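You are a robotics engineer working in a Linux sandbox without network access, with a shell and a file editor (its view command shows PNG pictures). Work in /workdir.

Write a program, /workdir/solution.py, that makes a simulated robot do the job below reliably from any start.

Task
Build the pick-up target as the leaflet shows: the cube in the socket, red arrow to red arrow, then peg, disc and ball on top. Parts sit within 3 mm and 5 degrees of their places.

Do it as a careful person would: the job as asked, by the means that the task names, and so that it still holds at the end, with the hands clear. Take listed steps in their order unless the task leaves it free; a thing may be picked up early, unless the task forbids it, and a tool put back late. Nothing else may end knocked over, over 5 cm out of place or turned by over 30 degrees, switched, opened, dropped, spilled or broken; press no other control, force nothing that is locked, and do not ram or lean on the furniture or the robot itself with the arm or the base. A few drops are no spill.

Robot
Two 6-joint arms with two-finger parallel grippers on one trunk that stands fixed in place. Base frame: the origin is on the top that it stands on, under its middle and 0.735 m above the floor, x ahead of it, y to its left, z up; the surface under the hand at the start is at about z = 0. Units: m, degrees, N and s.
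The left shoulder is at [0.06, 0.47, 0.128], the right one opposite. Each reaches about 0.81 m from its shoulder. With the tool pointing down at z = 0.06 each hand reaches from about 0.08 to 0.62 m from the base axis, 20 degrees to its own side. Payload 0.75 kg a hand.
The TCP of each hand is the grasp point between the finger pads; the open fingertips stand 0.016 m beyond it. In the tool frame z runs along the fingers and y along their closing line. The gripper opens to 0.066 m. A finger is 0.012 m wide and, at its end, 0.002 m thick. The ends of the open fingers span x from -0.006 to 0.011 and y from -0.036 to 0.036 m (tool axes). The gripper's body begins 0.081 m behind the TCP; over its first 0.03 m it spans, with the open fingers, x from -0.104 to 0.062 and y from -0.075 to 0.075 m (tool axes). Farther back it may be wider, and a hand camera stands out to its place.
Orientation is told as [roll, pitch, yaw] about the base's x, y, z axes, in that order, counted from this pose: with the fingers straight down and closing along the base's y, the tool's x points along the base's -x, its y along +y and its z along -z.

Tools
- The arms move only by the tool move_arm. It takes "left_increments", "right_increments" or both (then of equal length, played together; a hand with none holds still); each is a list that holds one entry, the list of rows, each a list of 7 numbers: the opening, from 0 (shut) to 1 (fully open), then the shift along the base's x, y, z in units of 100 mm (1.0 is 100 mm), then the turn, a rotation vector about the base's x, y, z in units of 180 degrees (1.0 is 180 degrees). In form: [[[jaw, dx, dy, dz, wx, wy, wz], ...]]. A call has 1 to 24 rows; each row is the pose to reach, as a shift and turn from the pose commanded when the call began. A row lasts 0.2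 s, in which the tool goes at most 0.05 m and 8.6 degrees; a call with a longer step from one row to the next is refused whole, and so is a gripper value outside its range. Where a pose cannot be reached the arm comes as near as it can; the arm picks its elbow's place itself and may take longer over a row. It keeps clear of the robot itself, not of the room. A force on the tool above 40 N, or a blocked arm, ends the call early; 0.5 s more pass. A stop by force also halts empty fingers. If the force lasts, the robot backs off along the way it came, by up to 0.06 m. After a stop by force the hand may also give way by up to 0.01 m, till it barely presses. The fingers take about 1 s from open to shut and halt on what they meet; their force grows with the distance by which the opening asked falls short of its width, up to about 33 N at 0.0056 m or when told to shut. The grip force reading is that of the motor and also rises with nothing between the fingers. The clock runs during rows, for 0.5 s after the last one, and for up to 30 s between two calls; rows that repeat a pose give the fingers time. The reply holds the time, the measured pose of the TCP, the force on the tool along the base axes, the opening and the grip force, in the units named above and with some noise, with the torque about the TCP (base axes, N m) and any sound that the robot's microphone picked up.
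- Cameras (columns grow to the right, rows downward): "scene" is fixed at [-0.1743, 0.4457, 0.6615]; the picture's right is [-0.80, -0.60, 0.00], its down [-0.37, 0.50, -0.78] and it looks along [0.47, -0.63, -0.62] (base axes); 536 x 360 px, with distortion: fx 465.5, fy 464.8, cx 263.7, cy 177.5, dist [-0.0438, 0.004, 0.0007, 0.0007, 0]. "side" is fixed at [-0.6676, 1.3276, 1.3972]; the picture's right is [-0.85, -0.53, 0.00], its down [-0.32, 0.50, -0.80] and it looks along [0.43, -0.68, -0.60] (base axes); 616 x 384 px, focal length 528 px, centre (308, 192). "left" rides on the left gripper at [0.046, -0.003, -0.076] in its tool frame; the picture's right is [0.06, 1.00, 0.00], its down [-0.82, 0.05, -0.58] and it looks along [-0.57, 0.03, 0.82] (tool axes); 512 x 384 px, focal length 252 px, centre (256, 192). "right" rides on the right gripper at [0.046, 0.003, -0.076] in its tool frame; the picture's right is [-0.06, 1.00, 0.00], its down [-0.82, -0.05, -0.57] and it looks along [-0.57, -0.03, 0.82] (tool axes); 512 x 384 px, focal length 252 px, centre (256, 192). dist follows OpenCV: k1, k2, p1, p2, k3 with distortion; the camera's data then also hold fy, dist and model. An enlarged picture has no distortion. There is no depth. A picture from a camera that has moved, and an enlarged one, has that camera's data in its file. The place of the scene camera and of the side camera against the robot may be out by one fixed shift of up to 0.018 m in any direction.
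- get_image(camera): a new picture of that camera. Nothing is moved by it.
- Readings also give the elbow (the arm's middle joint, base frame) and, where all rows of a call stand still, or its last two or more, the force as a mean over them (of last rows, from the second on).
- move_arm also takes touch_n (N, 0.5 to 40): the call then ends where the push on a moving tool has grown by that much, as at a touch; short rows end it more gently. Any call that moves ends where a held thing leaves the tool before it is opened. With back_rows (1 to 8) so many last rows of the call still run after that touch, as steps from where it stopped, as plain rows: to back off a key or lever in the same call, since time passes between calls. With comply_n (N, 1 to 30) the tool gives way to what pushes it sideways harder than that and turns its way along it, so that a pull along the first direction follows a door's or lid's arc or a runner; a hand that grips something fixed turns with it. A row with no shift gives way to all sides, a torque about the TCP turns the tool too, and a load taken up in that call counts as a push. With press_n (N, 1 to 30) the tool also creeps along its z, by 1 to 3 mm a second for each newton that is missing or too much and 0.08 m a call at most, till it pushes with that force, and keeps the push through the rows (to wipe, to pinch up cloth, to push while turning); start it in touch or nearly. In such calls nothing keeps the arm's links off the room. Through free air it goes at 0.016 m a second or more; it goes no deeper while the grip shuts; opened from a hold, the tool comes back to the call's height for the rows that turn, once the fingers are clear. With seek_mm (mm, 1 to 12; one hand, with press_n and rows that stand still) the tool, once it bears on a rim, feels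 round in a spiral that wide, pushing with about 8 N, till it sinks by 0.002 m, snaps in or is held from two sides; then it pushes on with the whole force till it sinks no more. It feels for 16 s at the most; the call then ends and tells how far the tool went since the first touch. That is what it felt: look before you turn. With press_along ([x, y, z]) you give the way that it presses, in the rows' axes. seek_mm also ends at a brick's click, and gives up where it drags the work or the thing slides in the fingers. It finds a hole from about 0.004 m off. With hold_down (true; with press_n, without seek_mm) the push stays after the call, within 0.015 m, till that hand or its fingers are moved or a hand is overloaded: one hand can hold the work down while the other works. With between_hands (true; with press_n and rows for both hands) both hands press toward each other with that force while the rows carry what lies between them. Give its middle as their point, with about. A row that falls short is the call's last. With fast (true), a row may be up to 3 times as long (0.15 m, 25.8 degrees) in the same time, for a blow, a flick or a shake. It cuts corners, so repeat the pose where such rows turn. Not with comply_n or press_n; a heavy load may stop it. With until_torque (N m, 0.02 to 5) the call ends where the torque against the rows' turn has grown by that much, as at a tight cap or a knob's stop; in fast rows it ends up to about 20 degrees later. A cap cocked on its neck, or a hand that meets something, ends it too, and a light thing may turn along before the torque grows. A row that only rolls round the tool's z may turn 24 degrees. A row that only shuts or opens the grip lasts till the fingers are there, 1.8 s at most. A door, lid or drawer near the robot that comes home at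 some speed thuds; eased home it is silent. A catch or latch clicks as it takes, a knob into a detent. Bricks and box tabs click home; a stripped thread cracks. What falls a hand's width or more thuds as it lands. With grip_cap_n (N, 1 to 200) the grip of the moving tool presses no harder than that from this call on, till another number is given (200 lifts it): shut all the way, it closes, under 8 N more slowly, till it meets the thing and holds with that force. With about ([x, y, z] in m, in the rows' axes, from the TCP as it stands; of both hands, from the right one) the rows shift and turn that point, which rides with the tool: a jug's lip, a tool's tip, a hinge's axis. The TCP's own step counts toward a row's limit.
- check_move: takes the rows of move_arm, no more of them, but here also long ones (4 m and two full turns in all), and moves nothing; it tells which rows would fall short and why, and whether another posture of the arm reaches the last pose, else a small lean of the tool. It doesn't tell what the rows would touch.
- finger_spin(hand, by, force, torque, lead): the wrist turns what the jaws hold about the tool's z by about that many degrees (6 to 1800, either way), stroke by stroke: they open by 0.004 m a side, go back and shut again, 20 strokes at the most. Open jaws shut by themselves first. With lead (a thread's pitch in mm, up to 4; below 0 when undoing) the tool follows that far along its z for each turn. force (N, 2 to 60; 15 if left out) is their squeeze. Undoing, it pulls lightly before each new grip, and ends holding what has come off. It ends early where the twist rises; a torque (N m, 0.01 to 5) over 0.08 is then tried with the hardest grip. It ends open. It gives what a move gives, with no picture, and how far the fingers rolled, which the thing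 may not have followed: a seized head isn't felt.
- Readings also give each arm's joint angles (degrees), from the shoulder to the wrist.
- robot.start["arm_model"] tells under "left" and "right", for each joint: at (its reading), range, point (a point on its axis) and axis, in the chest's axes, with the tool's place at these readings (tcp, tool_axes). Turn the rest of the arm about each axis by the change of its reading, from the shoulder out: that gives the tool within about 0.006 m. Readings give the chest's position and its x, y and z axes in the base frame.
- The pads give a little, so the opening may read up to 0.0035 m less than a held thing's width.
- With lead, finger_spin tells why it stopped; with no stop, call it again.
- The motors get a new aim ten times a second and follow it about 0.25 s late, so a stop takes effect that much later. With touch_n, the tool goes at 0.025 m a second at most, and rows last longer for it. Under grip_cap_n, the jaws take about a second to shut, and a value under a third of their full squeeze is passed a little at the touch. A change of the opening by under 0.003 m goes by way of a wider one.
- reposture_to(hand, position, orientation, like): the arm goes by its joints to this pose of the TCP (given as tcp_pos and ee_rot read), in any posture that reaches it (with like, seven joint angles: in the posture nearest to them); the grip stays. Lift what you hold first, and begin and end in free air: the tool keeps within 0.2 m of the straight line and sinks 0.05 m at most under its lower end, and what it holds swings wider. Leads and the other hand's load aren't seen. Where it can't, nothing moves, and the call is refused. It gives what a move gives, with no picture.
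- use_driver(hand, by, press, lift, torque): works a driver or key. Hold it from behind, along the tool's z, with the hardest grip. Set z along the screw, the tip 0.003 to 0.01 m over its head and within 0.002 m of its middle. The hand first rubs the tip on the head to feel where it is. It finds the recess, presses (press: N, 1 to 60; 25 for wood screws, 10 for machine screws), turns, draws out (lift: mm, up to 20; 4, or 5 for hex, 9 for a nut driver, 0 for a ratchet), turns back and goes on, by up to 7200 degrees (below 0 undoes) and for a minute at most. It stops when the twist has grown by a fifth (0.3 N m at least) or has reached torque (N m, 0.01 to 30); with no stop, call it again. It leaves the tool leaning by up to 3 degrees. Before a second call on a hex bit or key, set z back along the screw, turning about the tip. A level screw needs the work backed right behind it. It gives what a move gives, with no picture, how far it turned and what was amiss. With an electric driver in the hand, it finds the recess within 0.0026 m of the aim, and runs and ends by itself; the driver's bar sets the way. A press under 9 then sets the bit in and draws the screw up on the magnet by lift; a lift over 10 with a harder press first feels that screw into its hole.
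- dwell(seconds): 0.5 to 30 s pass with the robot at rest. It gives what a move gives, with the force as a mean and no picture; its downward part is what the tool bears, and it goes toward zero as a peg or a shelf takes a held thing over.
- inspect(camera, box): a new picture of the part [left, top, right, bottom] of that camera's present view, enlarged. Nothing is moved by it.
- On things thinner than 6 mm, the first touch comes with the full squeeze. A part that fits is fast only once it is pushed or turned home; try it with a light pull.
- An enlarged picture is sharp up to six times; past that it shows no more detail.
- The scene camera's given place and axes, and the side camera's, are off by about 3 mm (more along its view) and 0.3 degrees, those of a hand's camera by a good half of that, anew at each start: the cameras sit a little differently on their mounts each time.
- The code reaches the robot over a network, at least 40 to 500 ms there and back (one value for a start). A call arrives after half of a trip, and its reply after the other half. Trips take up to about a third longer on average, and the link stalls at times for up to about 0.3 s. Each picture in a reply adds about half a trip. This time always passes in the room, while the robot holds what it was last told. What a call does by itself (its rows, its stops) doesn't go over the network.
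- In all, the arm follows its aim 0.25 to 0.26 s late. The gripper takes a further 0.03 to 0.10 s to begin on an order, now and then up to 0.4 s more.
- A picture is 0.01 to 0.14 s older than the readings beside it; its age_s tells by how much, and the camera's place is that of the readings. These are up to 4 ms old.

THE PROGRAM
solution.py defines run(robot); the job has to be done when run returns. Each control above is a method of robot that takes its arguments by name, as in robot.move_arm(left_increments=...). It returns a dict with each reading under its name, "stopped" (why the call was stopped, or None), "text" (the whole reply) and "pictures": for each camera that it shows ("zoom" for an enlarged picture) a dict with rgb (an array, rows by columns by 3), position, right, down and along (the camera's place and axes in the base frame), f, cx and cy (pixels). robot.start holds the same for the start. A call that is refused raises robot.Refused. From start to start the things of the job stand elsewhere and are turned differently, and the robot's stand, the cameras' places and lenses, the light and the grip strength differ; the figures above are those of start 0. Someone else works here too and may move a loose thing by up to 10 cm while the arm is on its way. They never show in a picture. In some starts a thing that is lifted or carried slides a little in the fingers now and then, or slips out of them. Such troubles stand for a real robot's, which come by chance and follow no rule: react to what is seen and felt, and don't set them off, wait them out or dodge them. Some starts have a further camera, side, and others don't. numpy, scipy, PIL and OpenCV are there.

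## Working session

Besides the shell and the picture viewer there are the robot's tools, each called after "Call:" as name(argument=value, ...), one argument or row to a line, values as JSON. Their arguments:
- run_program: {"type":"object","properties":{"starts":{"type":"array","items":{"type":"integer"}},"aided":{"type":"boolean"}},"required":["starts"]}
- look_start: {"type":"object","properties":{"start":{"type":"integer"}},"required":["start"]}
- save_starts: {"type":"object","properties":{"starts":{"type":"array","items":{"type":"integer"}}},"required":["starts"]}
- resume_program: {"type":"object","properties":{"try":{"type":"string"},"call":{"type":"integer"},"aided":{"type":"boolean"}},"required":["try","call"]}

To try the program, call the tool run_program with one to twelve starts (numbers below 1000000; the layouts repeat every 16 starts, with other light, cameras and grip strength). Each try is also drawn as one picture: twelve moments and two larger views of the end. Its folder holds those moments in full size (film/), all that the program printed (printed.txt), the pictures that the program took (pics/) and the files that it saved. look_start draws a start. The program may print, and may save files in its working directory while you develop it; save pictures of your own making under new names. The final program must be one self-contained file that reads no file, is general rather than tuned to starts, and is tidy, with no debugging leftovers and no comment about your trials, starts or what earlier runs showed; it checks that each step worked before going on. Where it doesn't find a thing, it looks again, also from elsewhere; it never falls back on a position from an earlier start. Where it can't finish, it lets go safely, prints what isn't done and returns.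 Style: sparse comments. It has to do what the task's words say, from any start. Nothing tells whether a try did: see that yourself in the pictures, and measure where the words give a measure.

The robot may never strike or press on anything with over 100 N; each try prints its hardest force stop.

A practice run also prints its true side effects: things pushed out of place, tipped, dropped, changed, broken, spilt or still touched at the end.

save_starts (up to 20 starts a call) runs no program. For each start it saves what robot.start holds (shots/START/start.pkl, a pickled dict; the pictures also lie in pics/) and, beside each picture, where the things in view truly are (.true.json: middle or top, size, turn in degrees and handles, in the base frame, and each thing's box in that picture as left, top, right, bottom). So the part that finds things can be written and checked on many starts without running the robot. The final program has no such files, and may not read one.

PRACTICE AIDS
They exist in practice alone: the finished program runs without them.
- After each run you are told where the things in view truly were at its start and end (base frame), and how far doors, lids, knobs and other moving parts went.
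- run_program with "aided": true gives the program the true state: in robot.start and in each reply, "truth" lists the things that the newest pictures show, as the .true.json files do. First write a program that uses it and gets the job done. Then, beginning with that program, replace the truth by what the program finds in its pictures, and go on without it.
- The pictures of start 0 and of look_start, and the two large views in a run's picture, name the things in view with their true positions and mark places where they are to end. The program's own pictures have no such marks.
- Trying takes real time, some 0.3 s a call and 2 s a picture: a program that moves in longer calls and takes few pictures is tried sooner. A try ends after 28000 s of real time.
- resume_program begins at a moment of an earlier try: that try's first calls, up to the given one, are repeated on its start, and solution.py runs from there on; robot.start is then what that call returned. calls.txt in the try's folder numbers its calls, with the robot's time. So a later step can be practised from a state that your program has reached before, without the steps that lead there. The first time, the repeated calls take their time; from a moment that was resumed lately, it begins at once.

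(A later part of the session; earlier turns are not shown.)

```bash
cd /workdir && cat mk.sh && wc -l src/*.py && cat src/a_geo.py src/b_vis.py
```

```text
#!/bin/bash
cd /workdir; cat src/[a-e]_*.py > core.py
if [ "$1" = final ]; then cp core.py solution.py; else cat core.py dev/wrap.py $1 > solution.py; fi
python3 -c "import ast;ast.parse(open('/workdir/solution.py').read())"
  205 src/a_geo.py
  308 src/b_vis.py
  187 src/c_arm.py
  152 src/d_plan.py
  394 src/e_job.py
 1246 total
"""Builds the pick-up target: the cube in the socket, then peg, disc and ball on top.

Known shapes are fitted to the pictures to find the things. The arms are calibrated on the
socket plate, and each part is aligned by the camera of the hand that holds it.
Lengths are in metres, angles in degrees, poses are 4x4 matrices in the base frame.
"""
import itertools
from collections import namedtuple

import cv2
import numpy as np
from scipy.optimize import least_squares
from scipy.spatial.transform import Rotation


class Trouble(Exception):
    """A step did not work; the scene has to be looked at anew."""


# ---------------------------------------------------------------- geometry

def pose(rotation=None, position=(0, 0, 0)):
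    T = np.eye(4)
    if rotation is not None:
        T[:3, :3] = rotation
    T[:3, 3] = position
    return T


def shift(x=0.0, y=0.0, z=0.0):
    return pose(None, (x, y, z))


def turn(axis, degrees):
    """Turn about the axis 0, 1 or 2; an array of angles gives an array of poses."""
    a = np.radians(degrees)
    i, j = (axis + 1) % 3, (axis + 2) % 3
    T = np.tile(np.eye(4), np.shape(a) + (1, 1))
    T[..., i, i] = T[..., j, j] = np.cos(a)
    T[..., j, i] = np.sin(a)
    T[..., i, j] = -np.sin(a)
    return T


def inverse(T):
    return np.linalg.inv(T)


def apply(T, points):
    return points @ np.swapaxes(T[..., :3, :3], -1, -2) + T[..., None, :3, 3]


def nudged(T, step):
    """T turned about its own origin by step[:3] (radians) and moved by step[3:]."""
    return pose(Rotation.from_rotvec(step[:3]).as_matrix() @ T[:3, :3], T[:3, 3] + step[3:])


def offset(T, start):
    """The step that takes start to T."""
    return np.r_[Rotation.from_matrix(T[:3, :3] @ start[:3, :3].T).as_rotvec(), T[:3, 3] - start[:3, 3]]


def angle(a, b):
    return np.degrees(np.arctan2(np.linalg.norm(np.cross(a, b)), np.dot(a, b)))


def unit(v):
    return v / (np.linalg.norm(v, axis=-1, keepdims=True) + 1e-12)


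def aimed(T, old, new):
    """T turned the shortest way so that the direction old becomes new."""
    return nudged(T, np.r_[unit(np.cross(old, new)) * np.radians(angle(old, new)), 0, 0, 0])


def heading(T):
    return np.degrees(np.arctan2(T[1, 0], T[0, 0]))


def grid(*axes):
    return np.array(list(itertools.product(*axes)), float)


def ring(radius, z, count=48):
    a = np.arange(count) * 2 * np.pi / count
    return np.c_[radius * np.cos(a), radius * np.sin(a), np.full(count, z)]


def globe(radius, count):
    z = np.linspace(-1, 1, count)
    a = np.arange(count) * np.pi * (3 - np.sqrt(5))
    return radius * np.c_[np.sqrt(1 - z * z) * np.cos(a), np.sqrt(1 - z * z) * np.sin(a), z]


UP = np.array([0.0, 0.0, 1.0])
DOWN = turn(1, 180)


class Solid:
    """A box of these half sizes, or a cylinder (radius, half height), grown by pad."""

    def __init__(self, place, half, pad=0.0):
        self.place, self.half, self.pad = place, np.array(half, float), pad
        self.back = inverse(place).astype(np.float32)

    def moved(self, T):
        return Solid(T @ self.place, self.half, self.pad)

    def distance(self, points):
        p = np.abs(points.astype(np.float32) @ self.back[:3, :3].T + self.back[:3, 3])
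        sides = [p[..., i] for i in range(3)] if len(self.half) == 3 else [np.hypot(p[..., 0], p[..., 1]), p[..., 2]]
        d = [side - np.float32(half) for side, half in zip(sides, self.half)]
        outside = np.sqrt(sum(np.maximum(e, 0) ** 2 for e in d))
        return outside + np.minimum(np.maximum.reduce(d), 0) - self.pad


# ---------------------------------------------------------------- the things

# A contour is the outline of a convex set of points, stronger in its hue inside than outside.
# A mark lies on the face that looks along facing; a crease counts only inside the first contour.
Contour = namedtuple("Contour", "points hue solid facing crease", defaults=(0, None, False))
Shape = namedtuple("Shape", "solids contours")
# grip: height of the TCP over the part's middle; seat: height of that middle over the thing below;
# entry: how far the part goes into or onto it; play: the sideways error that its lead-in takes up.
Part = namedtuple("Part", "width half_height grip base seat entry play")

PLATE_TOP = 0.008
PARTS = {
    "cube": Part(0.050, 0.025, 0.011, "plate", 0.025, 0.0145, 0.0010),
    "peg": Part(0.016, 0.040, 0.024, "cube", 0.035, 0.0300, 0.0007),
    "disc": Part(0.039, 0.013, 0.007, "peg", 0.041, 0.0120, 0.0007),
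    "ball": Part(0.050, 0.025, 0.003, "disc", 0.0344, 0.0037, 0.0012),
}


def make_shapes():
    def arrow(tip, back, half_width, z):
        return np.array([[tip, 0, z], [back, half_width, z], [back, -half_width, z]])

    quarters = turn(2, [0, 90, 180, 270])
    wall = np.r_[grid((0.02575, 0.03375), (-0.0217, 0.0217), (0, 0.0117)),
                 grid((0.02715, 0.03235), (-0.0203, 0.0203), (0.0143,))]
    plate = Shape(
        [Solid(shift(-0.005, 0, -0.004), (0.065, 0.07, 0.004))]
        + [Solid(T @ shift(0.02975, 0, 0.007), (0.004, 0.0217, 0.007)) for T in quarters],
        [Contour(apply(T, wall), "dark", k + 1) for k, T in enumerate(quarters)]
        + [Contour(arrow(-0.0375, -0.05355, 0.0102, 0), "red", 0, UP),
           Contour(grid((-0.07, 0.06), (-0.07, 0.07), (0,)), "either")])
    side, flat = (-0.025, 0.025), (-0.0245, 0.0245)
    cube = Shape(
        [Solid(shift(), (0.025, 0.025, 0.025))],
        [Contour(np.r_[grid(side, flat, flat), grid(flat, side, flat), grid(flat, flat, side)], "wood"),
         Contour(ring(0.00843, 0.025), "dark", 0, UP), Contour(arrow(-0.02335, -0.01075, 0.00907, 0.0253), "red", 0, UP),
         Contour(0.995 * grid(side, side, (0.025,)), "bright", 0, UP, True)])
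    peg = Shape(
        [Solid(shift(), (0.008, 0.04))],
        [Contour(np.concatenate([ring(0.008, s * 0.0376) for s in (-1, 1)]
                                + [ring(0.0069, s * 0.04) for s in (-1, 1)]), "blue")])
    disc = Shape(
        [Solid(shift(), (0.0195, 0.013))],
        [Contour(np.concatenate([ring(0.0195, s * 0.0124) for s in (-1, 1)]
                                + [ring(0.0189, s * 0.013) for s in (-1, 1)]), "wood"),
         Contour(ring(0.013, 0.013), "pale", 0, UP), Contour(ring(0.0085, -0.013), "dark", 0, -UP),
         Contour(ring(0.0192, 0.0127), "bright", 0, UP, True)])
    ball = Shape([Solid(shift(), (0, 0, 0), 0.025)], [Contour(globe(0.0248, 900), "red")])
    holder = Shape(
        [Solid(shift(0, -0.042, 0.004), (0.025, 0.0735, 0.004)), Solid(shift(0, 0, 0.016), (0.0135, 0.008)),
         Solid(shift(0, -0.08, 0.012), (0.018, 0.004))],
        [Contour(grid((-0.025, 0.025), (-0.1155, 0.0315), (0, 0.008)), "dark")])
    face = shift(-0.0965) @ turn(1, 29.2)
    leaflet = Shape(
        [Solid(face @ shift(0.012, 0, 0.152), (0.012, 0.21, 0.152)), Solid(shift(), (0.0965, 0.21, 0.003))],
        [Contour(apply(face, grid((0,), (-0.21, 0.21), (0.002, 0.303))), "bright")])
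    return dict(plate=plate, cube=cube, peg=peg, disc=disc, ball=ball, holder=holder, leaflet=leaflet)


SHAPES = make_shapes()
CUBE_TURNS = np.array([pose(R) for R in Rotation.create_group("O").as_matrix()])


def solids_of(name, T):
    return [solid.moved(T) for solid in SHAPES[name].solids]


def lowest(name, T):
    return apply(T, SHAPES[name].contours[0].points)[:, 2].min()


def set_down(name, T, level=0.0):
    return shift(z=level - lowest(name, T)) @ T


def levelled(name, T, within):
    """The nearest attitude in which the thing rests on a level surface, if T is that near to it."""
    if name == "ball":
        return pose(None, T[:3, 3])
    if name == "cube":
        up = max(np.r_[T[:3, :3].T, -T[:3, :3].T], key=lambda v: v[2])
    elif abs(T[2, 2]) > 0.7:
        up = T[:3, 2] * np.sign(T[2, 2])
    else:
        up = unit(UP - T[2, 2] * T[:3, 2])
    return aimed(T, up, UP) if angle(up, UP) < within else T


# ---------------------------------------------------------------- vision

Fit = namedtuple("Fit", "T score seen marks information")
NO_FIT = Fit(None, 0.0, 0.0, 0.0, None)
EDGE_CONTRAST = {"dark": 0.2, "bright": 0.06, "either": 0.08, "red": 0.15, "wood": 0.07, "blue": 0.1, "pale": 0.06}


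def hue_of(rgb, hue):
    """How much of a hue there is, as a log ratio, so that steps in it do not depend on the light."""
    r, g, b = (np.log(rgb[..., i] + 14) for i in range(3))
    if hue in ("dark", "bright", "either"):
        return (r + g + b) / (-3 if hue == "dark" else 3)
    if hue == "pale":
        return b - 1.6 * r + 0.2 * g
    return {"red": r - g, "wood": r - b, "blue": b - r}[hue]


def sample(image, pixels):
    flat = pixels.reshape(-1, 2).astype(np.float32)
    count = len(flat)
    flat = np.resize(flat, (count // 1024 + 1, 1024, 2))
    values = cv2.remap(image, flat, None, cv2.INTER_LINEAR, borderMode=cv2.BORDER_REPLICATE)
    return values.reshape((-1,) + image.shape[2:])[:count].reshape(pixels.shape[:-1] + image.shape[2:])


def camera_pose(picture):
    axes = np.c_[picture["right"], picture["down"], picture["along"]]
    return pose(Rotation.from_matrix(axes).as_matrix(), picture["position"])


def depth_inside(polygon, pixels):
    edges = np.roll(polygon, -1, 0) - polygon
    normals = unit(np.c_[edges[:, 1], -edges[:, 0]])
    return -(pixels @ normals.T - (polygon * normals).sum(1)).max(1)


class View:
    """A picture without distortion, with the corrected pose of its camera."""

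    def __init__(self, picture, correction):
        self.f = picture["f"]
        self.centre = np.array([picture["cx"], picture["cy"]]) - 0.5
        rgb = np.ascontiguousarray(picture["rgb"])
        if picture.get("dist") is not None:
            ideal = np.array([[self.f, 0, self.centre[0]], [0, self.f, self.centre[1]], [0, 0, 1]])
            lens = ideal.copy()
            lens[1, 1] = picture.get("fy", self.f)
            rgb = cv2.undistort(rgb, lens, np.array(picture["dist"], float), None, ideal)
        self.rgb = rgb.astype(np.float32)
        self.size = np.array(rgb.shape[1::-1])
        self.T = correction @ camera_pose(picture)
        self.eye, self.back = self.T[:3, 3], inverse(self.T)
        self.covered = np.zeros(rgb.shape[:2], np.float32)
        self.smooth = {}

    def project(self, points):
        c = points @ self.back[:3, :3].T + self.back[:3, 3]
        return c[..., :2] / np.maximum(c[..., 2:], 0.004) * self.f + self.centre

    def scale(self, point):
        """Pixels to the metre at that point."""
        return self.f / max((point - self.eye) @ self.T[:3, 2], 0.02)

    def hull(self, points):
        pixels = self.project(points)
        order = cv2.convexHull(pixels.astype(np.float32), returnPoints=False)[:, 0]
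        return order, pixels[order]

    def cover(self, points, margin):
        polygon = np.round(self.hull(points)[1]).astype(np.int32)
        cv2.fillConvexPoly(self.covered, polygon, 1.0)
        cv2.polylines(self.covered, [polygon], True, 1.0, 2 * int(margin) + 1)

    def shows(self, pixels):
        inside = ((pixels > 3) & (pixels < self.size - 4)).all(-1)
        return inside & (sample(self.covered, pixels) < 0.1)

    def blurred(self, hue, sigma):
        if (hue, sigma) not in self.smooth:
            self.smooth[hue, sigma] = hue_of(cv2.GaussianBlur(self.rgb, (0, 0), sigma), hue)
        return self.smooth[hue, sigma]

    def hidden(self, points, solids, margin):
        """Which points have one of the solids in front of them."""
        steps = np.r_[np.arange(0.003, 0.06, 0.003), np.arange(0.06, 0.3, 0.006)]
        rays = self.eye - points
        line = points[:, None] + unit(rays)[:, None] * np.minimum(steps, np.linalg.norm(rays, axis=1)[:, None])[..., None]
        blocked = np.zeros(len(points), bool)
        spread = np.linalg.norm(points - points.mean(0), axis=1).max()
        for solid in solids:
            if solid.distance(line.mean(0)).min() < spread + 0.01:
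                blocked |= (solid.distance(line) < np.minimum(margin, steps / 4)).any(1)
        return blocked

    def likeness(self, name):
        """How much each pixel has the colour of a part, from 0 to 1."""
        logs = np.log(cv2.GaussianBlur(self.rgb, (0, 0), 0.8) + 14)
        rg, gb = logs[..., 0] - logs[..., 1], logs[..., 1] - logs[..., 2]
        grey = (np.abs(rg) < 0.2) & (np.abs(gb) < 0.2) & (logs[..., 1] > 4.3)
        if grey.any():
            rg, gb = rg - np.median(rg[grey]), gb - np.median(gb[grey])
        if name == "ball":
            return np.clip((rg - 0.35) / 0.3, 0, 1) * (gb < 0.35)
        if name == "peg":
            return np.clip((-rg - gb - 0.25) / 0.25, 0, 1) * (rg < -0.1) * (gb < -0.1)
        return np.clip((rg + gb - 0.14) / 0.12, 0, 1) * (rg > 0.03) * (rg < 0.55) * (gb > 0.07) * (gb < 0.65)


def outline(view, name, T, others=None, spacing=4.0):
    """Points along the contours of a thing: contour numbers, points, outward normals, visibility."""
    shape = SHAPES[name]
    margin = min(3 / view.scale(T[:3, 3]), 0.003)
    own = solids_of(name, T)
    body = view.hull(apply(T, shape.contours[0].points))[1]
    found = []
    for number, contour in enumerate(shape.contours):
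        world = apply(T, contour.points)
        if contour.facing is not None and unit(view.eye - world.mean(0)) @ T[:3, :3] @ contour.facing < 0.15:
            continue
        order, corners = view.hull(world)
        edges = np.roll(corners, -1, 0) - corners
        lengths = np.linalg.norm(edges, axis=1) + 1e-9
        ends = np.cumsum(lengths)
        count = int(np.clip(ends[-1] / spacing, 10, 260))
        along = (np.arange(count) + 0.5) * ends[-1] / count
        k = np.searchsorted(ends, along)
        rest = ((ends[k] - along) / lengths[k])[:, None]
        points = world[order[k]] * rest + world[np.roll(order, -1)[k]] * (1 - rest)
        normals = np.c_[edges[k, 1], -edges[k, 0]] / lengths[k, None]
        pixels = view.project(points)
        visible = view.shows(pixels)
        if others is not None:
            visible &= ~view.hidden(points, others + own[:contour.solid] + own[contour.solid + 1:], margin)
        keep = depth_inside(body, pixels) > 4 if contour.crease else np.ones(count, bool)
        found.append((np.full(count, number)[keep], points[keep], normals[keep], visible[keep]))
    return [np.concatenate(column) for column in zip(*found)]


def find_edges(view, pixels, normals, hue, reach):
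    """Distance along each normal to the best edge of that hue, and whether it is clear enough."""
    steps = np.arange(-reach - 3, reach + 3.01, 0.5)
    line = pixels[:, None] + steps[:, None] * normals[:, None]
    across = np.c_[-normals[:, 1], normals[:, 0]][:, None]
    colours = sum(sample(view.rgb, line + k * across) for k in (-1, 0, 1)) / 3
    level = hue_of(colours, hue)
    drop = (level[:, :-6] - level[:, 6:])[:, 3:-3]
    if hue == "either":
        drop = np.abs(drop)
    steps = steps[6:-6]
    best = (np.minimum(drop, 2 * EDGE_CONTRAST[hue] + 0.3 * drop) * (1 - 0.4 * (steps / reach) ** 2)).argmax(1)
    rows = np.arange(len(pixels))
    window = colours[rows[:, None], best[:, None] + np.arange(13)]
    contrast = window[:, :2].mean(1) - window[:, -2:].mean(1)
    slope = np.maximum(-(np.diff(window, axis=1) * contrast[:, None]).sum(2), 0) ** 2 + 1e-6
    fine = slope @ (np.arange(12) - 5.5) / 2 / slope.sum(1)
    return steps[best] + fine, drop[rows, best] > EDGE_CONTRAST[hue]


def slide(view, name, T, span, others=None, level=False):
    """Moves a guess by up to span across the picture to where its contours have the most contrast."""
    scale = view.scale(T[:3, 3])
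    step = int(np.clip(round(span * scale / 14), 1, 4))
    numbers, points, normals, visible = outline(view, name, T, others, 7.0)
    count = int(span * scale / step)
    moves = step * grid(*[range(-count, count + 1)] * 2)
    total = np.zeros(len(moves))
    for number, contour in enumerate(SHAPES[name].contours):
        use = (numbers == number) & (visible | (others is None))
        if use.any() and contour.hue != "either" and not contour.crease:
            image = view.blurred(contour.hue, 0.5 + 0.5 * step)
            pixels, reach = view.project(points[use]) + moves[:, None], normals[use] * (1 + step)
            drop = (sample(image, pixels - reach) - sample(image, pixels + reach)) / EDGE_CONTRAST[contour.hue]
            total += (np.clip(drop, -1, 3) * view.shows(pixels)).sum(1)
    total *= 1 - 0.15 * (moves ** 2).sum(1) / (span * scale) ** 2
    move = view.T[:3, :2] @ moves[total.argmax()] / scale
    ray = T[:3, 3] + move - view.eye
    if level and unit(ray)[2] < -0.2:
        move -= ray * move[2] / ray[2]
    return shift(*move) @ T, total.max() / len(points)


def stiffness(turns, shifts, axes=np.eye(3)):
    """Inverse covariance of a pose that is known to so many degrees and metres along these axes."""
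    frame = np.kron(np.eye(2), axes)
    return frame @ np.diag(np.r_[np.radians(turns), shifts] ** -2.0) @ frame.T


def fit(view, name, T, prior, others, reaches=(9, 6, 4, 2, 2)):
    """Pulls a guess onto the edges in the picture. The score is the share of its contours found."""
    start, contours = T, SHAPES[name].contours
    for reach in reaches:
        numbers, points, normals, visible = outline(view, name, T, others)
        if visible.sum() < 12:
            return NO_FIT
        numbers, points, normals = numbers[visible], points[visible], normals[visible]
        pixels = view.project(points)
        distance, clear = np.zeros(len(points)), np.zeros(len(points), bool)
        for number in set(numbers):
            k = numbers == number
            distance[k], clear[k] = find_edges(view, pixels[k], normals[k], contours[number].hue, reach)
        edges = pixels + distance[:, None] * normals
        local = apply(inverse(T), points)
        for _ in range(4):
            points = apply(T, local)
            c = apply(view.back, points)
            miss = ((view.project(points) - edges) * normals).sum(1)
            pull = (view.f / c[:, 2:] * np.c_[normals, -(normals * c[:, :2]).sum(1) / c[:, 2]]) @ view.T[:3, :3].T
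            jacobian = np.c_[np.cross(points - T[:3, 3], pull), pull]
            weight = clear / (1 + (miss / (0.35 * reach)) ** 2) ** 2 / (0.4 + 0.2 * reach) ** 2
            information = jacobian.T @ (jacobian * weight[:, None])
            T = nudged(T, -np.linalg.solve(information + prior, jacobian.T @ (weight * miss) + prior @ offset(T, start)))
    good = clear & (np.abs(miss) < max(1.0, 0.0003 * view.scale(T[:3, 3])))
    sure = np.array([c.hue != "either" and not c.crease for c in contours])[numbers]
    mark = np.array([c.facing is not None and not c.crease for c in contours])[numbers]
    score = good[sure].sum() / (sure.sum() + 3)
    return Fit(T, score, visible.mean(), good[mark].sum() / (mark.sum() + 3), information)


def sweep(view, image, inside, outside, places, yaws, count, apart):
    """The best places on the bench for a pattern that is high in the image inside and low outside."""
    best, turned = np.full(len(places), -np.inf), np.zeros(len(places))
    for yaw in yaws:
        score = 0
        for sign, probes in ((1, inside), (-1, outside)):
            pixels = view.project(places[:, None].astype(np.float32) + apply(turn(2, yaw), probes).astype(np.float32))
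            shown = view.shows(pixels)
            score = score + sign * (sample(image, pixels) * shown).sum(1) / np.maximum(shown.sum(1), 1)
            score[shown.mean(1) < 0.5] = -np.inf
        turned[score > best] = yaw
        best = np.maximum(best, score)
    found = []
    while len(found) < count and best.max() > 0.12:
        k = best.argmax()
        found.append(shift(*places[k]) @ turn(2, turned[k]))
        best[np.linalg.norm(places - places[k], axis=1) < apart] = -np.inf
    return found


def bench(x0, x1, y, step, z=0.0):
    return np.stack(np.meshgrid(np.arange(x0, x1, step), np.arange(-y, y, step), [z]), -1).reshape(-1, 3)


def candidates(view, name, known):
    """Places in a whole picture that may hold the thing, the likeliest first."""
    light = view.blurred("bright", 0.8)
    if name == "plate":
        quarters = turn(2, [0, 90, 180, 270])
        walls = apply(quarters, grid((0.03,), (-0.016, 0, 0.016), (0.008,))).reshape(-1, 3)
        floor = apply(quarters, np.array([[0.005, 0, 0], [0.055, 0.02, 0], [0.055, -0.02, 0], [0.045, 0.045, 0]]))
        return sweep(view, -light, walls, floor.reshape(-1, 3), bench(0.1, 0.55, 0.35, 0.005, PLATE_TOP),
                     range(-45, 45, 15), 4, 0.04)
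    if name == "leaflet":
        def border(inset):
            w, low, high = 0.21 - inset, inset, 0.303 - inset
            points = np.r_[grid((0,), np.linspace(-w, w, 7), (low, high)), grid((0,), (-w, w), (0.06, 0.15, 0.24))]
            return apply(shift(-0.0965) @ turn(1, 29.2), points)
        paper = cv2.morphologyEx(light, cv2.MORPH_CLOSE, np.ones((5, 5)))
        return sweep(view, np.maximum(paper, np.median(light) - 0.1), border(0.009), border(-0.012),
                     bench(0.3, 0.72, 0.45, 0.01), range(-30, 31, 5), 4, 0.04)
    likeness = view.likeness(name).astype(np.float32)
    for other, T in known.items():
        if other in PARTS and other != name and {name, other} == {"cube", "disc"}:
            cv2.fillConvexPoly(likeness, view.hull(apply(T, SHAPES[other].contours[0].points))[1].astype(np.int32), 0)
    part = PARTS[name]
    radius, z = part.width / 2, part.half_height + (PLATE_TOP if name == "peg" else 0)
    inside = np.r_[ring(0.6 * radius, 0.5 * part.half_height, 6), ring(0.6 * radius, -0.3 * part.half_height, 6)]
    places = bench(-0.05, 0.72, 0.62, 0.005, z)
    pixels = view.project(places)
    places = places[view.shows(pixels) & (sample(cv2.blur(likeness, (9, 9)), pixels) > 0.1)]
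    if len(places) and "leaflet" in known:
        places = places[~view.hidden(places, solids_of("leaflet", known["leaflet"]), 0.004)]
    if not len(places):
        return []
    return sweep(view, likeness, inside, ring(1.7 * radius + 0.008, 0, 10), places, (0,), 4, 0.035)


def attitudes(name, T):
    """The ways in which a thing that was spotted at T may stand or lie there."""
    if name == "plate":
        return [T @ turn(2, yaw) for yaw in (0, 90, 180, 270)]
    if name in ("leaflet", "ball"):
        return [T]
    if name == "holder":
        return [T @ turn(2, yaw) for yaw in range(0, 360, 15)]
    if name == "cube":
        return [T @ turn(2, yaw) for yaw in range(0, 90, 10)]
    lying = [set_down(name, T @ turn(2, yaw) @ turn(1, 90)) for yaw in range(0, 180 if name == "peg" else 360, 15)]
    return [T] + ([T @ DOWN] if name == "disc" else []) + lying


def identify(view, name, spot, others, slack):
    """Fits a thing near a spot without knowing how it is turned."""
    prior = stiffness((slack, slack, 30), (0.03, 0.03, 0.002 + 0.003 * slack))
    ray = spot[:3, 3] - view.eye
    guesses = []
    for T in attitudes(name, spot):
        T = pose(T[:3, :3], view.eye + ray * (T[2, 3] - view.eye[2]) / ray[2])
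        guesses.append(slide(view, name, T, 0.03 if name == "peg" else 0.018, None, True))
    guesses = guesses[:1] + sorted(guesses[1:], key=lambda guess: -guess[1])[:4]
    fits = [fit(view, name, T, prior, others) for T, _ in guesses]
    best = max(fits, key=lambda f: f.score + 0.2 * f.marks + 0.08 * (f is fits[0] and name != "cube"))
    if name == "cube" and best.T is not None:
        fits = [fit(view, name, best.T @ T, prior, others, (3,)) for T in CUBE_TURNS]
        best = max(fits, key=lambda f: f.score + 0.5 * f.marks)
        best = fit(view, name, best.T, prior, others, (4, 2, 2))
    return best
```

```bash
cd /workdir && cat src/c_arm.py src/d_plan.py
```

```text
# ---------------------------------------------------------------- the arms

SIDES = {"left": -1.0, "right": 1.0}
UPPER_ARM, ELBOW_OFFSET, FOREARM, HAND = 0.3, 0.05955, 0.3, 0.1997
LIMITS = np.array([[-170, -95, 26, -110, 14, -168], [170, 66, 172, 110, 120, 168]], float)
FULL_OPENING = 0.066
# Friction leaves each joint this many degrees behind its command.
JOINT_LAG = np.array([0.2, 0.85, 0.4, 0.2, 0.28, 0.25])
SHOULDER = np.eye(6)[1]


def shoulder_of(side):
    return np.array([0.06, -0.47 * SIDES[side], 0.128])


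def links(side, q):
    """Poses of the elbow and of the tool."""
    s, q = SIDES[side], np.asarray(q, float)
    elbow = shift(*shoulder_of(side)) @ turn(2, s * q[..., 0]) @ turn(1, q[..., 1]) @ shift(ELBOW_OFFSET, 0, UPPER_ARM)
    elbow = elbow @ turn(1, q[..., 2])
    wrist = elbow @ shift(z=FOREARM) @ turn(2, s * q[..., 3]) @ turn(1, q[..., 4]) @ turn(2, s * q[..., 5])
    return elbow, wrist @ shift(z=HAND)


def forward(side, q):
    return links(side, q)[1]


def joints(side, T):
    """Joint angles for tool poses, with the elbow up; beyond reach the arm comes out stretched."""
    s = SIDES[side]
    w = T[..., :3, 3] - HAND * T[..., :3, 2] - shoulder_of(side)
    out, upper = np.hypot(w[..., 0], w[..., 1]), np.hypot(UPPER_ARM, ELBOW_OFFSET)
    bend = np.arccos(np.clip((out ** 2 + w[..., 2] ** 2 - upper ** 2 - FOREARM ** 2) / (2 * upper * FOREARM), -1, 1))
    lean = np.arctan2(out, w[..., 2]) - np.arctan2(FOREARM * np.sin(bend), upper + FOREARM * np.cos(bend))
    bearing, crook = np.arctan2(w[..., 1], w[..., 0]), np.arctan2(ELBOW_OFFSET, UPPER_ARM)
    M = turn(1, -np.degrees(lean + bend)) @ turn(2, -np.degrees(bearing)) @ T
    return np.degrees(np.stack([
        s * bearing, lean - crook, bend + crook, s * np.arctan2(M[..., 1, 2], M[..., 0, 2]),
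        np.arccos(np.clip(M[..., 2, 2], -1, 1)), s * np.arctan2(M[..., 2, 1], -M[..., 2, 0])], -1))


def finger_corners(opening, s):
    inner = opening / 2
    return np.r_[grid((-0.004, 0.007), (s * inner, s * (inner + 0.003)), (0.016,)),
                 grid((-0.028, 0.028), (s * inner, s * (inner + 0.023)), (-0.052,))]


def hand_points(opening):
    """Points on the gripper in the tool frame, and the room that each of them needs."""
    fingers = [corners[:4] + share * (corners[4:] - corners[:4])
               for corners in (finger_corners(opening, s) for s in (-1, 1)) for share in np.linspace(0, 1, 8)]
    fingers = np.concatenate(fingers + [(f[:2] + f[2:]) / 2 for f in fingers])
    body = np.r_[grid((-0.028, 0, 0.028), np.linspace(-0.072, 0.072, 9), (-0.072, -0.11)),
                 grid((-0.1, -0.08, -0.055), (-0.018, 0.018), (-0.087, -0.13)),
                 grid((0.04, 0.056), (-0.01, 0.01), (-0.07, -0.09))]
    wrist = grid((0,), (0,), (-0.14, -0.17, -0.2))
    return np.r_[fingers, body, wrist], np.r_[np.zeros(len(fingers)), np.full(len(body), 0.008), np.full(3, 0.05)]


def mounting(error):
    return nudged(np.eye(4), np.r_[np.radians(error[6:9]), error[9:12] / 1000])


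def camera_correction(side, q, error):
    """Takes the hand camera's pose as read to its true pose."""
    return forward(side, q + error[:6]) @ mounting(error) @ inverse(forward(side, q))


class Arm:
    """Moves one arm along joint paths, commanding ahead by the lag that friction gives each joint."""

    def __init__(self, robot, side):
        self.robot, self.side = robot, side
        self.error = np.zeros(12)  # of the joint readings (degrees) and the camera's mount (degrees, mm)
        self.read(robot.start)
        sag = np.clip(self.q[1] + self.q[2] + self.q[4] - 180, 0, 1.5) * np.array([0, 0.6, 0.4, 0, 0, 0])
        self.command = self.q - sag
        self.lead = np.array([-sag - JOINT_LAG, -sag + JOINT_LAG])
        self.opening = FULL_OPENING
        self.load, self.in_hand = None, None

    def read(self, reply):
        rotation = Rotation.from_euler("xyz", reply[self.side + "_ee_rot"], degrees=True).as_matrix()
        self.q = joints(self.side, pose(rotation, reply[self.side + "_tcp_pos"]) @ DOWN)
        self.width = reply[self.side + "_gripper_width"]
        self.force = np.array(reply[self.side + "_wrist_force"])

    def tool_at(self, q):
        return forward(self.side, q + self.error[:6])

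    def joints_for(self, T):
        return joints(self.side, T) - self.error[:6]

    @property
    def tool(self):
        return self.tool_at(self.q)

    def send(self, commands, **options):
        """Plays commanded joint angles as rows, cut to the length that a row may have."""
        last, poses = self.command, []
        for q in commands:
            step = offset(forward(self.side, q), forward(self.side, last))
            pieces = int(max(np.linalg.norm(step[:3]) / np.radians(7), np.linalg.norm(step[3:]) / 0.042)) + 1
            poses += [last + (q - last) * (k + 1) / pieces for k in range(pieces)]
            last = q
        jaw = float(np.clip(self.opening / FULL_OPENING, 0, 1))
        for first in range(0, len(poses), 24):
            start, chunk = forward(self.side, self.command), poses[first:first + 24]
            steps = [offset(forward(self.side, q), start) for q in chunk]
            rows = [[jaw] + (step[3:] * 10).tolist() + (step[:3] / np.pi).tolist() for step in steps]
            reply = self.robot.move_arm(**{self.side + "_increments": [rows]}, **options)
            self.read(reply)
            self.command = chunk[-1]
            if reply["stopped"]:
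                self.command = self.q + self.lead.mean(0)
                raise Trouble(f"the {self.side} arm was stopped: {reply['stopped']}")

    def follow(self, path, free=True):
        """Goes through these joint readings. In free air the lag is learnt from where it ends."""
        at, command = self.q.copy(), self.command.copy()
        start, way, commands = self.q, np.zeros(6, int), []
        for q in path:
            moving = np.abs(q - at) > 0.02
            way = np.where(moving, np.sign(q - at), way).astype(int)
            at = np.where(moving, q, at)
            command = np.where(moving, q + np.where(way > 0, self.lead[1], self.lead[0]), command)
            commands.append(command)
        self.send(commands)
        if free:
            miss = np.clip(at - self.q, -1, 1) * (way != 0)
            far = np.abs(at - start).max() > 4
            for row, sign in enumerate((-1, 1)):
                self.lead[row] += miss * np.where(way == sign, 0.6, 0.5 * far)
            middle, half = self.lead.mean(0), np.diff(self.lead, axis=0)[0] / 2
            self.lead = middle + np.outer((-1, 1), np.clip(half, 0.3 * JOINT_LAG, 1.8 * JOINT_LAG))

    def line(self, T, pace=0.012, free=True):
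        """Moves the tool straight to T, by pace in a row."""
        start = self.tool
        step = offset(T, start)
        count = int(max(np.linalg.norm(step[3:]) / pace, np.linalg.norm(step[:3]) / np.radians(4))) + 1
        path = self.joints_for(np.array([nudged(start, step * (k + 1) / count) for k in range(count)]))
        if path[:, 2].min() + self.error[2] < 15 or np.abs(np.diff(np.r_[[self.q], path], axis=0)).max() > 45:
            raise Trouble(f"the {self.side} arm cannot go straight to its aim")
        self.follow(path, free)

    def shifted(self, q, point, move, free=(0, 1, 2)):
        """The readings at which a point of the tool has moved that far, by these joints alone."""
        free, q = list(free), q.copy()
        aim = apply(self.tool_at(q), point[None])[0] + move
        for _ in range(3):
            here = apply(self.tool_at(q), point[None])[0]
            slopes = apply(self.tool_at(q + 0.01 * np.eye(6)[free]), point[None])[:, 0] - here
            q[free] += 0.01 * np.linalg.lstsq(slopes.T, aim - here, rcond=None)[0]
        return q

    def settle(self, T, point, sideways, height=0.002, degrees=0.9, tries=8):
        """Corrects until the tool stands at T, as judged at one point of it. Tells if it got there."""
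        aim = apply(T, point[None])[0]
        for attempt in range(tries + 1):
            miss = aim - apply(self.tool, point[None])[0]
            askew = np.degrees(np.linalg.norm(offset(T, self.tool)[:3])) > degrees
            if np.hypot(*miss[:2]) < sideways and abs(miss[2]) < height and not askew:
                return True
            if attempt == tries:
                return False
            q = self.joints_for(T) if askew else self.shifted(self.q, point, miss)
            # A joint that is near enough is left alone, as the least step would make it jump.
            effect = apply(self.tool_at(self.q + np.diag(q - self.q)), point[None])[:, 0] - (aim - miss)
            idle = (np.hypot(*effect.T[:2]) < 0.5 * sideways) & (np.abs(effect[:, 2]) < 0.5 * height)
            idle &= np.abs(q - self.q) < 0.3 * degrees
            self.follow([q if idle.all() else np.where(idle, self.q, q)])

    def lowered(self, q, point, z):
        """The readings at which the shoulder alone has brought a point of the tool to the height z."""
        q = q.copy()
        for _ in range(2):
            here, there = apply(self.tool_at(q + np.outer((0, 0.1), SHOULDER)), point[None])[:, 0, 2]
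            q += SHOULDER * 0.1 * (z - here) / (there - here)
        return q

    def set_jaws(self, opening):
        self.opening = opening
        self.send([self.command] * 3)


# ---------------------------------------------------------------- planning

def fixtures():
    """The robot's own camera mast and arm bases."""
    mast = [Solid(shift(), (0.05, 0.11)), Solid(shift(z=0.05) @ turn(1, -13) @ shift(z=0.3), (0.03, 0.3))]
    return mast + [Solid(shift(0.06, 0.47 * s), half) for s in (-1, 1) for half in ((0.075, 0.16), (0.11, 0.02))]


def clearances(arm, q, opening, solids, load=None):
    """For each set of readings, the room to the nearest solid and to the bench top."""
    points, room = hand_points(opening)
    if load is not None:
        points, room = np.r_[points, load], np.r_[room, np.zeros(len(load))]
    elbow, tool = links(arm.side, q + arm.error[:6])
    world = np.concatenate([apply(tool, points), apply(elbow, grid((0,), (0,), np.linspace(0, FOREARM, 7)))], 1)
    room = np.r_[room, np.full(7, 0.045)]
    nearest = np.full(len(q), 0.1)
    for solid in solids:
        nearest = np.minimum(nearest, (solid.distance(world) - room).min(1))
    return nearest, (world[..., 2] - room).min(1)


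def posture_cost(q):
    within = ((q > LIMITS[0]) & (q < LIMITS[1])).all(-1)
    strain = (np.maximum(55 - q[..., 2], 0) / 22) ** 2 + (np.maximum(35 - q[..., 4], 0) / 20) ** 2
    return np.where(within, strain + (q[..., 3] / 50) ** 2 + 0.3 * (q[..., 5] / 120) ** 2, np.inf)


def stand_cost(arm, tools, opening, solids, stages):
    """Cost of each tool pose by posture and room; stages(tools) gives the poses on the way to them."""
    q = np.stack([arm.joints_for(T) for T in [tools] + stages(tools)], 1)
    cost = posture_cost(q).max(1)
    cost[np.abs(np.diff(q, axis=1)).max((1, 2)) > 60] = np.inf
    usable = np.flatnonzero(np.isfinite(cost))
    for k in np.array_split(usable, len(usable) // 100 + 1) if len(usable) else []:
        room, floor = (c.reshape(len(k), -1).min(1) for c in clearances(arm, q[k].reshape(-1, 6), opening, solids))
        crowding = 4 * (np.maximum(0.022 - room, 0) / 0.016) ** 3
        cost[k] += np.where((room > 0.0015) & (floor > 0.001), crowding, np.inf)
    return cost


def opening_for(name):
    return min(PARTS[name].width + 0.022, FULL_OPENING)


def backed_off(tools):
    return [tools @ shift(z=-d) for d in (0.02, 0.045, 0.075)] + [shift(z=0.045) @ tools]


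def grips(name, lying):
    """Tool poses in the part's frame, by turn about its axis and by tilt, and the cost of each tilt."""
    yaws = np.arange(0, 360, 90 if name == "cube" else 15)
    tilts = np.arange(-65, 66, 10) if lying else np.array([-20, -10, 0, 8, 15, 22, 30])
    if name == "ball":
        tilts = np.arange(-45, 46, 15)
    height = PARTS[name].grip * (0.3 if lying and name != "peg" else 1)
    tools = turn(2, yaws)[:, None] @ shift(z=height) @ turn(1, -tilts)[None] @ DOWN
    liked = {"cube": 4, "peg": 9, "disc": 9, "ball": 0}[name]
    cost = ((tilts - liked) / (30 if name == "ball" else 18)) ** 2
    if name in ("peg", "disc"):
        cost += np.maximum(-tilts, 0) / 5  # the fingers would hide what lies below
    return tools, cost


def usable(tools):
    """Whether the tool points down enough, with its fingers about level."""
    return (tools[..., 2, 2] < -0.55) & (np.abs(tools[..., 2, 1]) < 0.2)


def grip_costs(arm, name, T, tools, solids, placing):
    def stages(poses):
        if not placing:
            return backed_off(poses)
        return [shift(z=PARTS[name].entry + 0.03) @ poses] + [poses @ shift(z=-d) for d in (0.03, 0.06)]

    world = (T @ tools).reshape(-1, 4, 4)
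    cost = np.full(len(world), np.inf)
    k = usable(world)
    if k.any():
        cost[k] = stand_cost(arm, world[k], opening_for(name), solids, stages)
    return cost.reshape(tools.shape[:2])


Transfer = namedtuple("Transfer", "cost arm start grip goal")


def best_transfer(arms, name, T, goal, here, there):
    """The cheapest grip with which one arm takes a part at T and sets it at goal."""
    lying = abs(T[2, 2]) < 0.7 or abs(goal[2, 2]) < 0.7
    tools, tilt_cost = grips(name, lying)
    best = Transfer(np.inf, None, T, None, goal)
    for arm in arms:
        take = grip_costs(arm, name, T, tools, here, False) + tilt_cost
        if not np.isfinite(take).any():
            continue
        put = grip_costs(arm, name, goal, tools, there, True)
        if name == "ball":
            put = (put + tilt_cost).min()
        elif name != "cube":
            put = put.min(0)
        total = take + put
        k = np.unravel_index(total.argmin(), total.shape)
        if total[k] < best.cost:
            best = Transfer(total[k], arm, T, tools[k], goal)
    return best


def route(arm, end, solids):
    """A joint path to the readings end that keeps clear of the solids."""
    def sampled(stops):
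        path = []
        for a, b in zip(stops, stops[1:]):
            tools = arm.tool_at(np.linspace(a, b, 7))
            steps = np.array([offset(*pair) for pair in zip(tools[1:], tools)])
            length = np.linalg.norm(steps, axis=1) * 0 + np.linalg.norm(steps[:, 3:], axis=1) / 0.03
            count = int(np.maximum(length, np.linalg.norm(steps[:, :3], axis=1) / np.radians(6)).sum()) + 1
            path += list(np.linspace(a, b, count + 1)[1:])

    def withdrawn(q, up, inward):
        T = arm.tool_at(q)
        home = unit((shoulder_of(arm.side) - T[:3, 3]) * (1, 1, 0))
        return arm.joints_for(shift(*(up * UP + inward * home)) @ T)

    load = None
    if arm.load:
        points = SHAPES[arm.load].contours[0].points
        load = apply(arm.in_hand, points[::len(points) // 40 + 1])
    start = arm.q
    ends = np.minimum(*clearances(arm, np.array([start, end]), arm.width, solids, load))
    options = [[start, end]]
    for up, inward in itertools.product((0, 0.03, 0.07, 0.12, 0.18), (0, 0.05, 0.12, 0.2)):
        a, b = withdrawn(start, up, inward), withdrawn(end, up, inward)
        first, last = withdrawn(start, min(up, 0.05), 0), withdrawn(end, min(up, 0.05), 0)
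        options += [[start, a, end], [start, b, end], [start, a, b, end], [start, first, a, b, last, end]]
    options = [stops for stops in options if all(np.isfinite(posture_cost(q)) for q in stops[1:-1])]
    best, best_room = None, -np.inf
    for path in sorted((sampled(stops) for stops in options), key=len):
        room = np.minimum(*clearances(arm, path, arm.width, solids, load))
        tips = arm.tool_at(path)[:, :3, 3]
        away = [np.linalg.norm(tips - arm.tool_at(q)[:3, 3], axis=1) for q in (start, end)]
        wanted = np.minimum(0.03, np.minimum(*(e - 0.004 + 0.2 * d for e, d in zip(ends, away))))
        spare = (room - wanted).min()
        if spare > best_room:
            best, best_room = path, spare
        if spare >= 0:
            break
    if best_room < -0.018:
        raise Trouble(f"no clear way for the {arm.side} arm")
    return best
```

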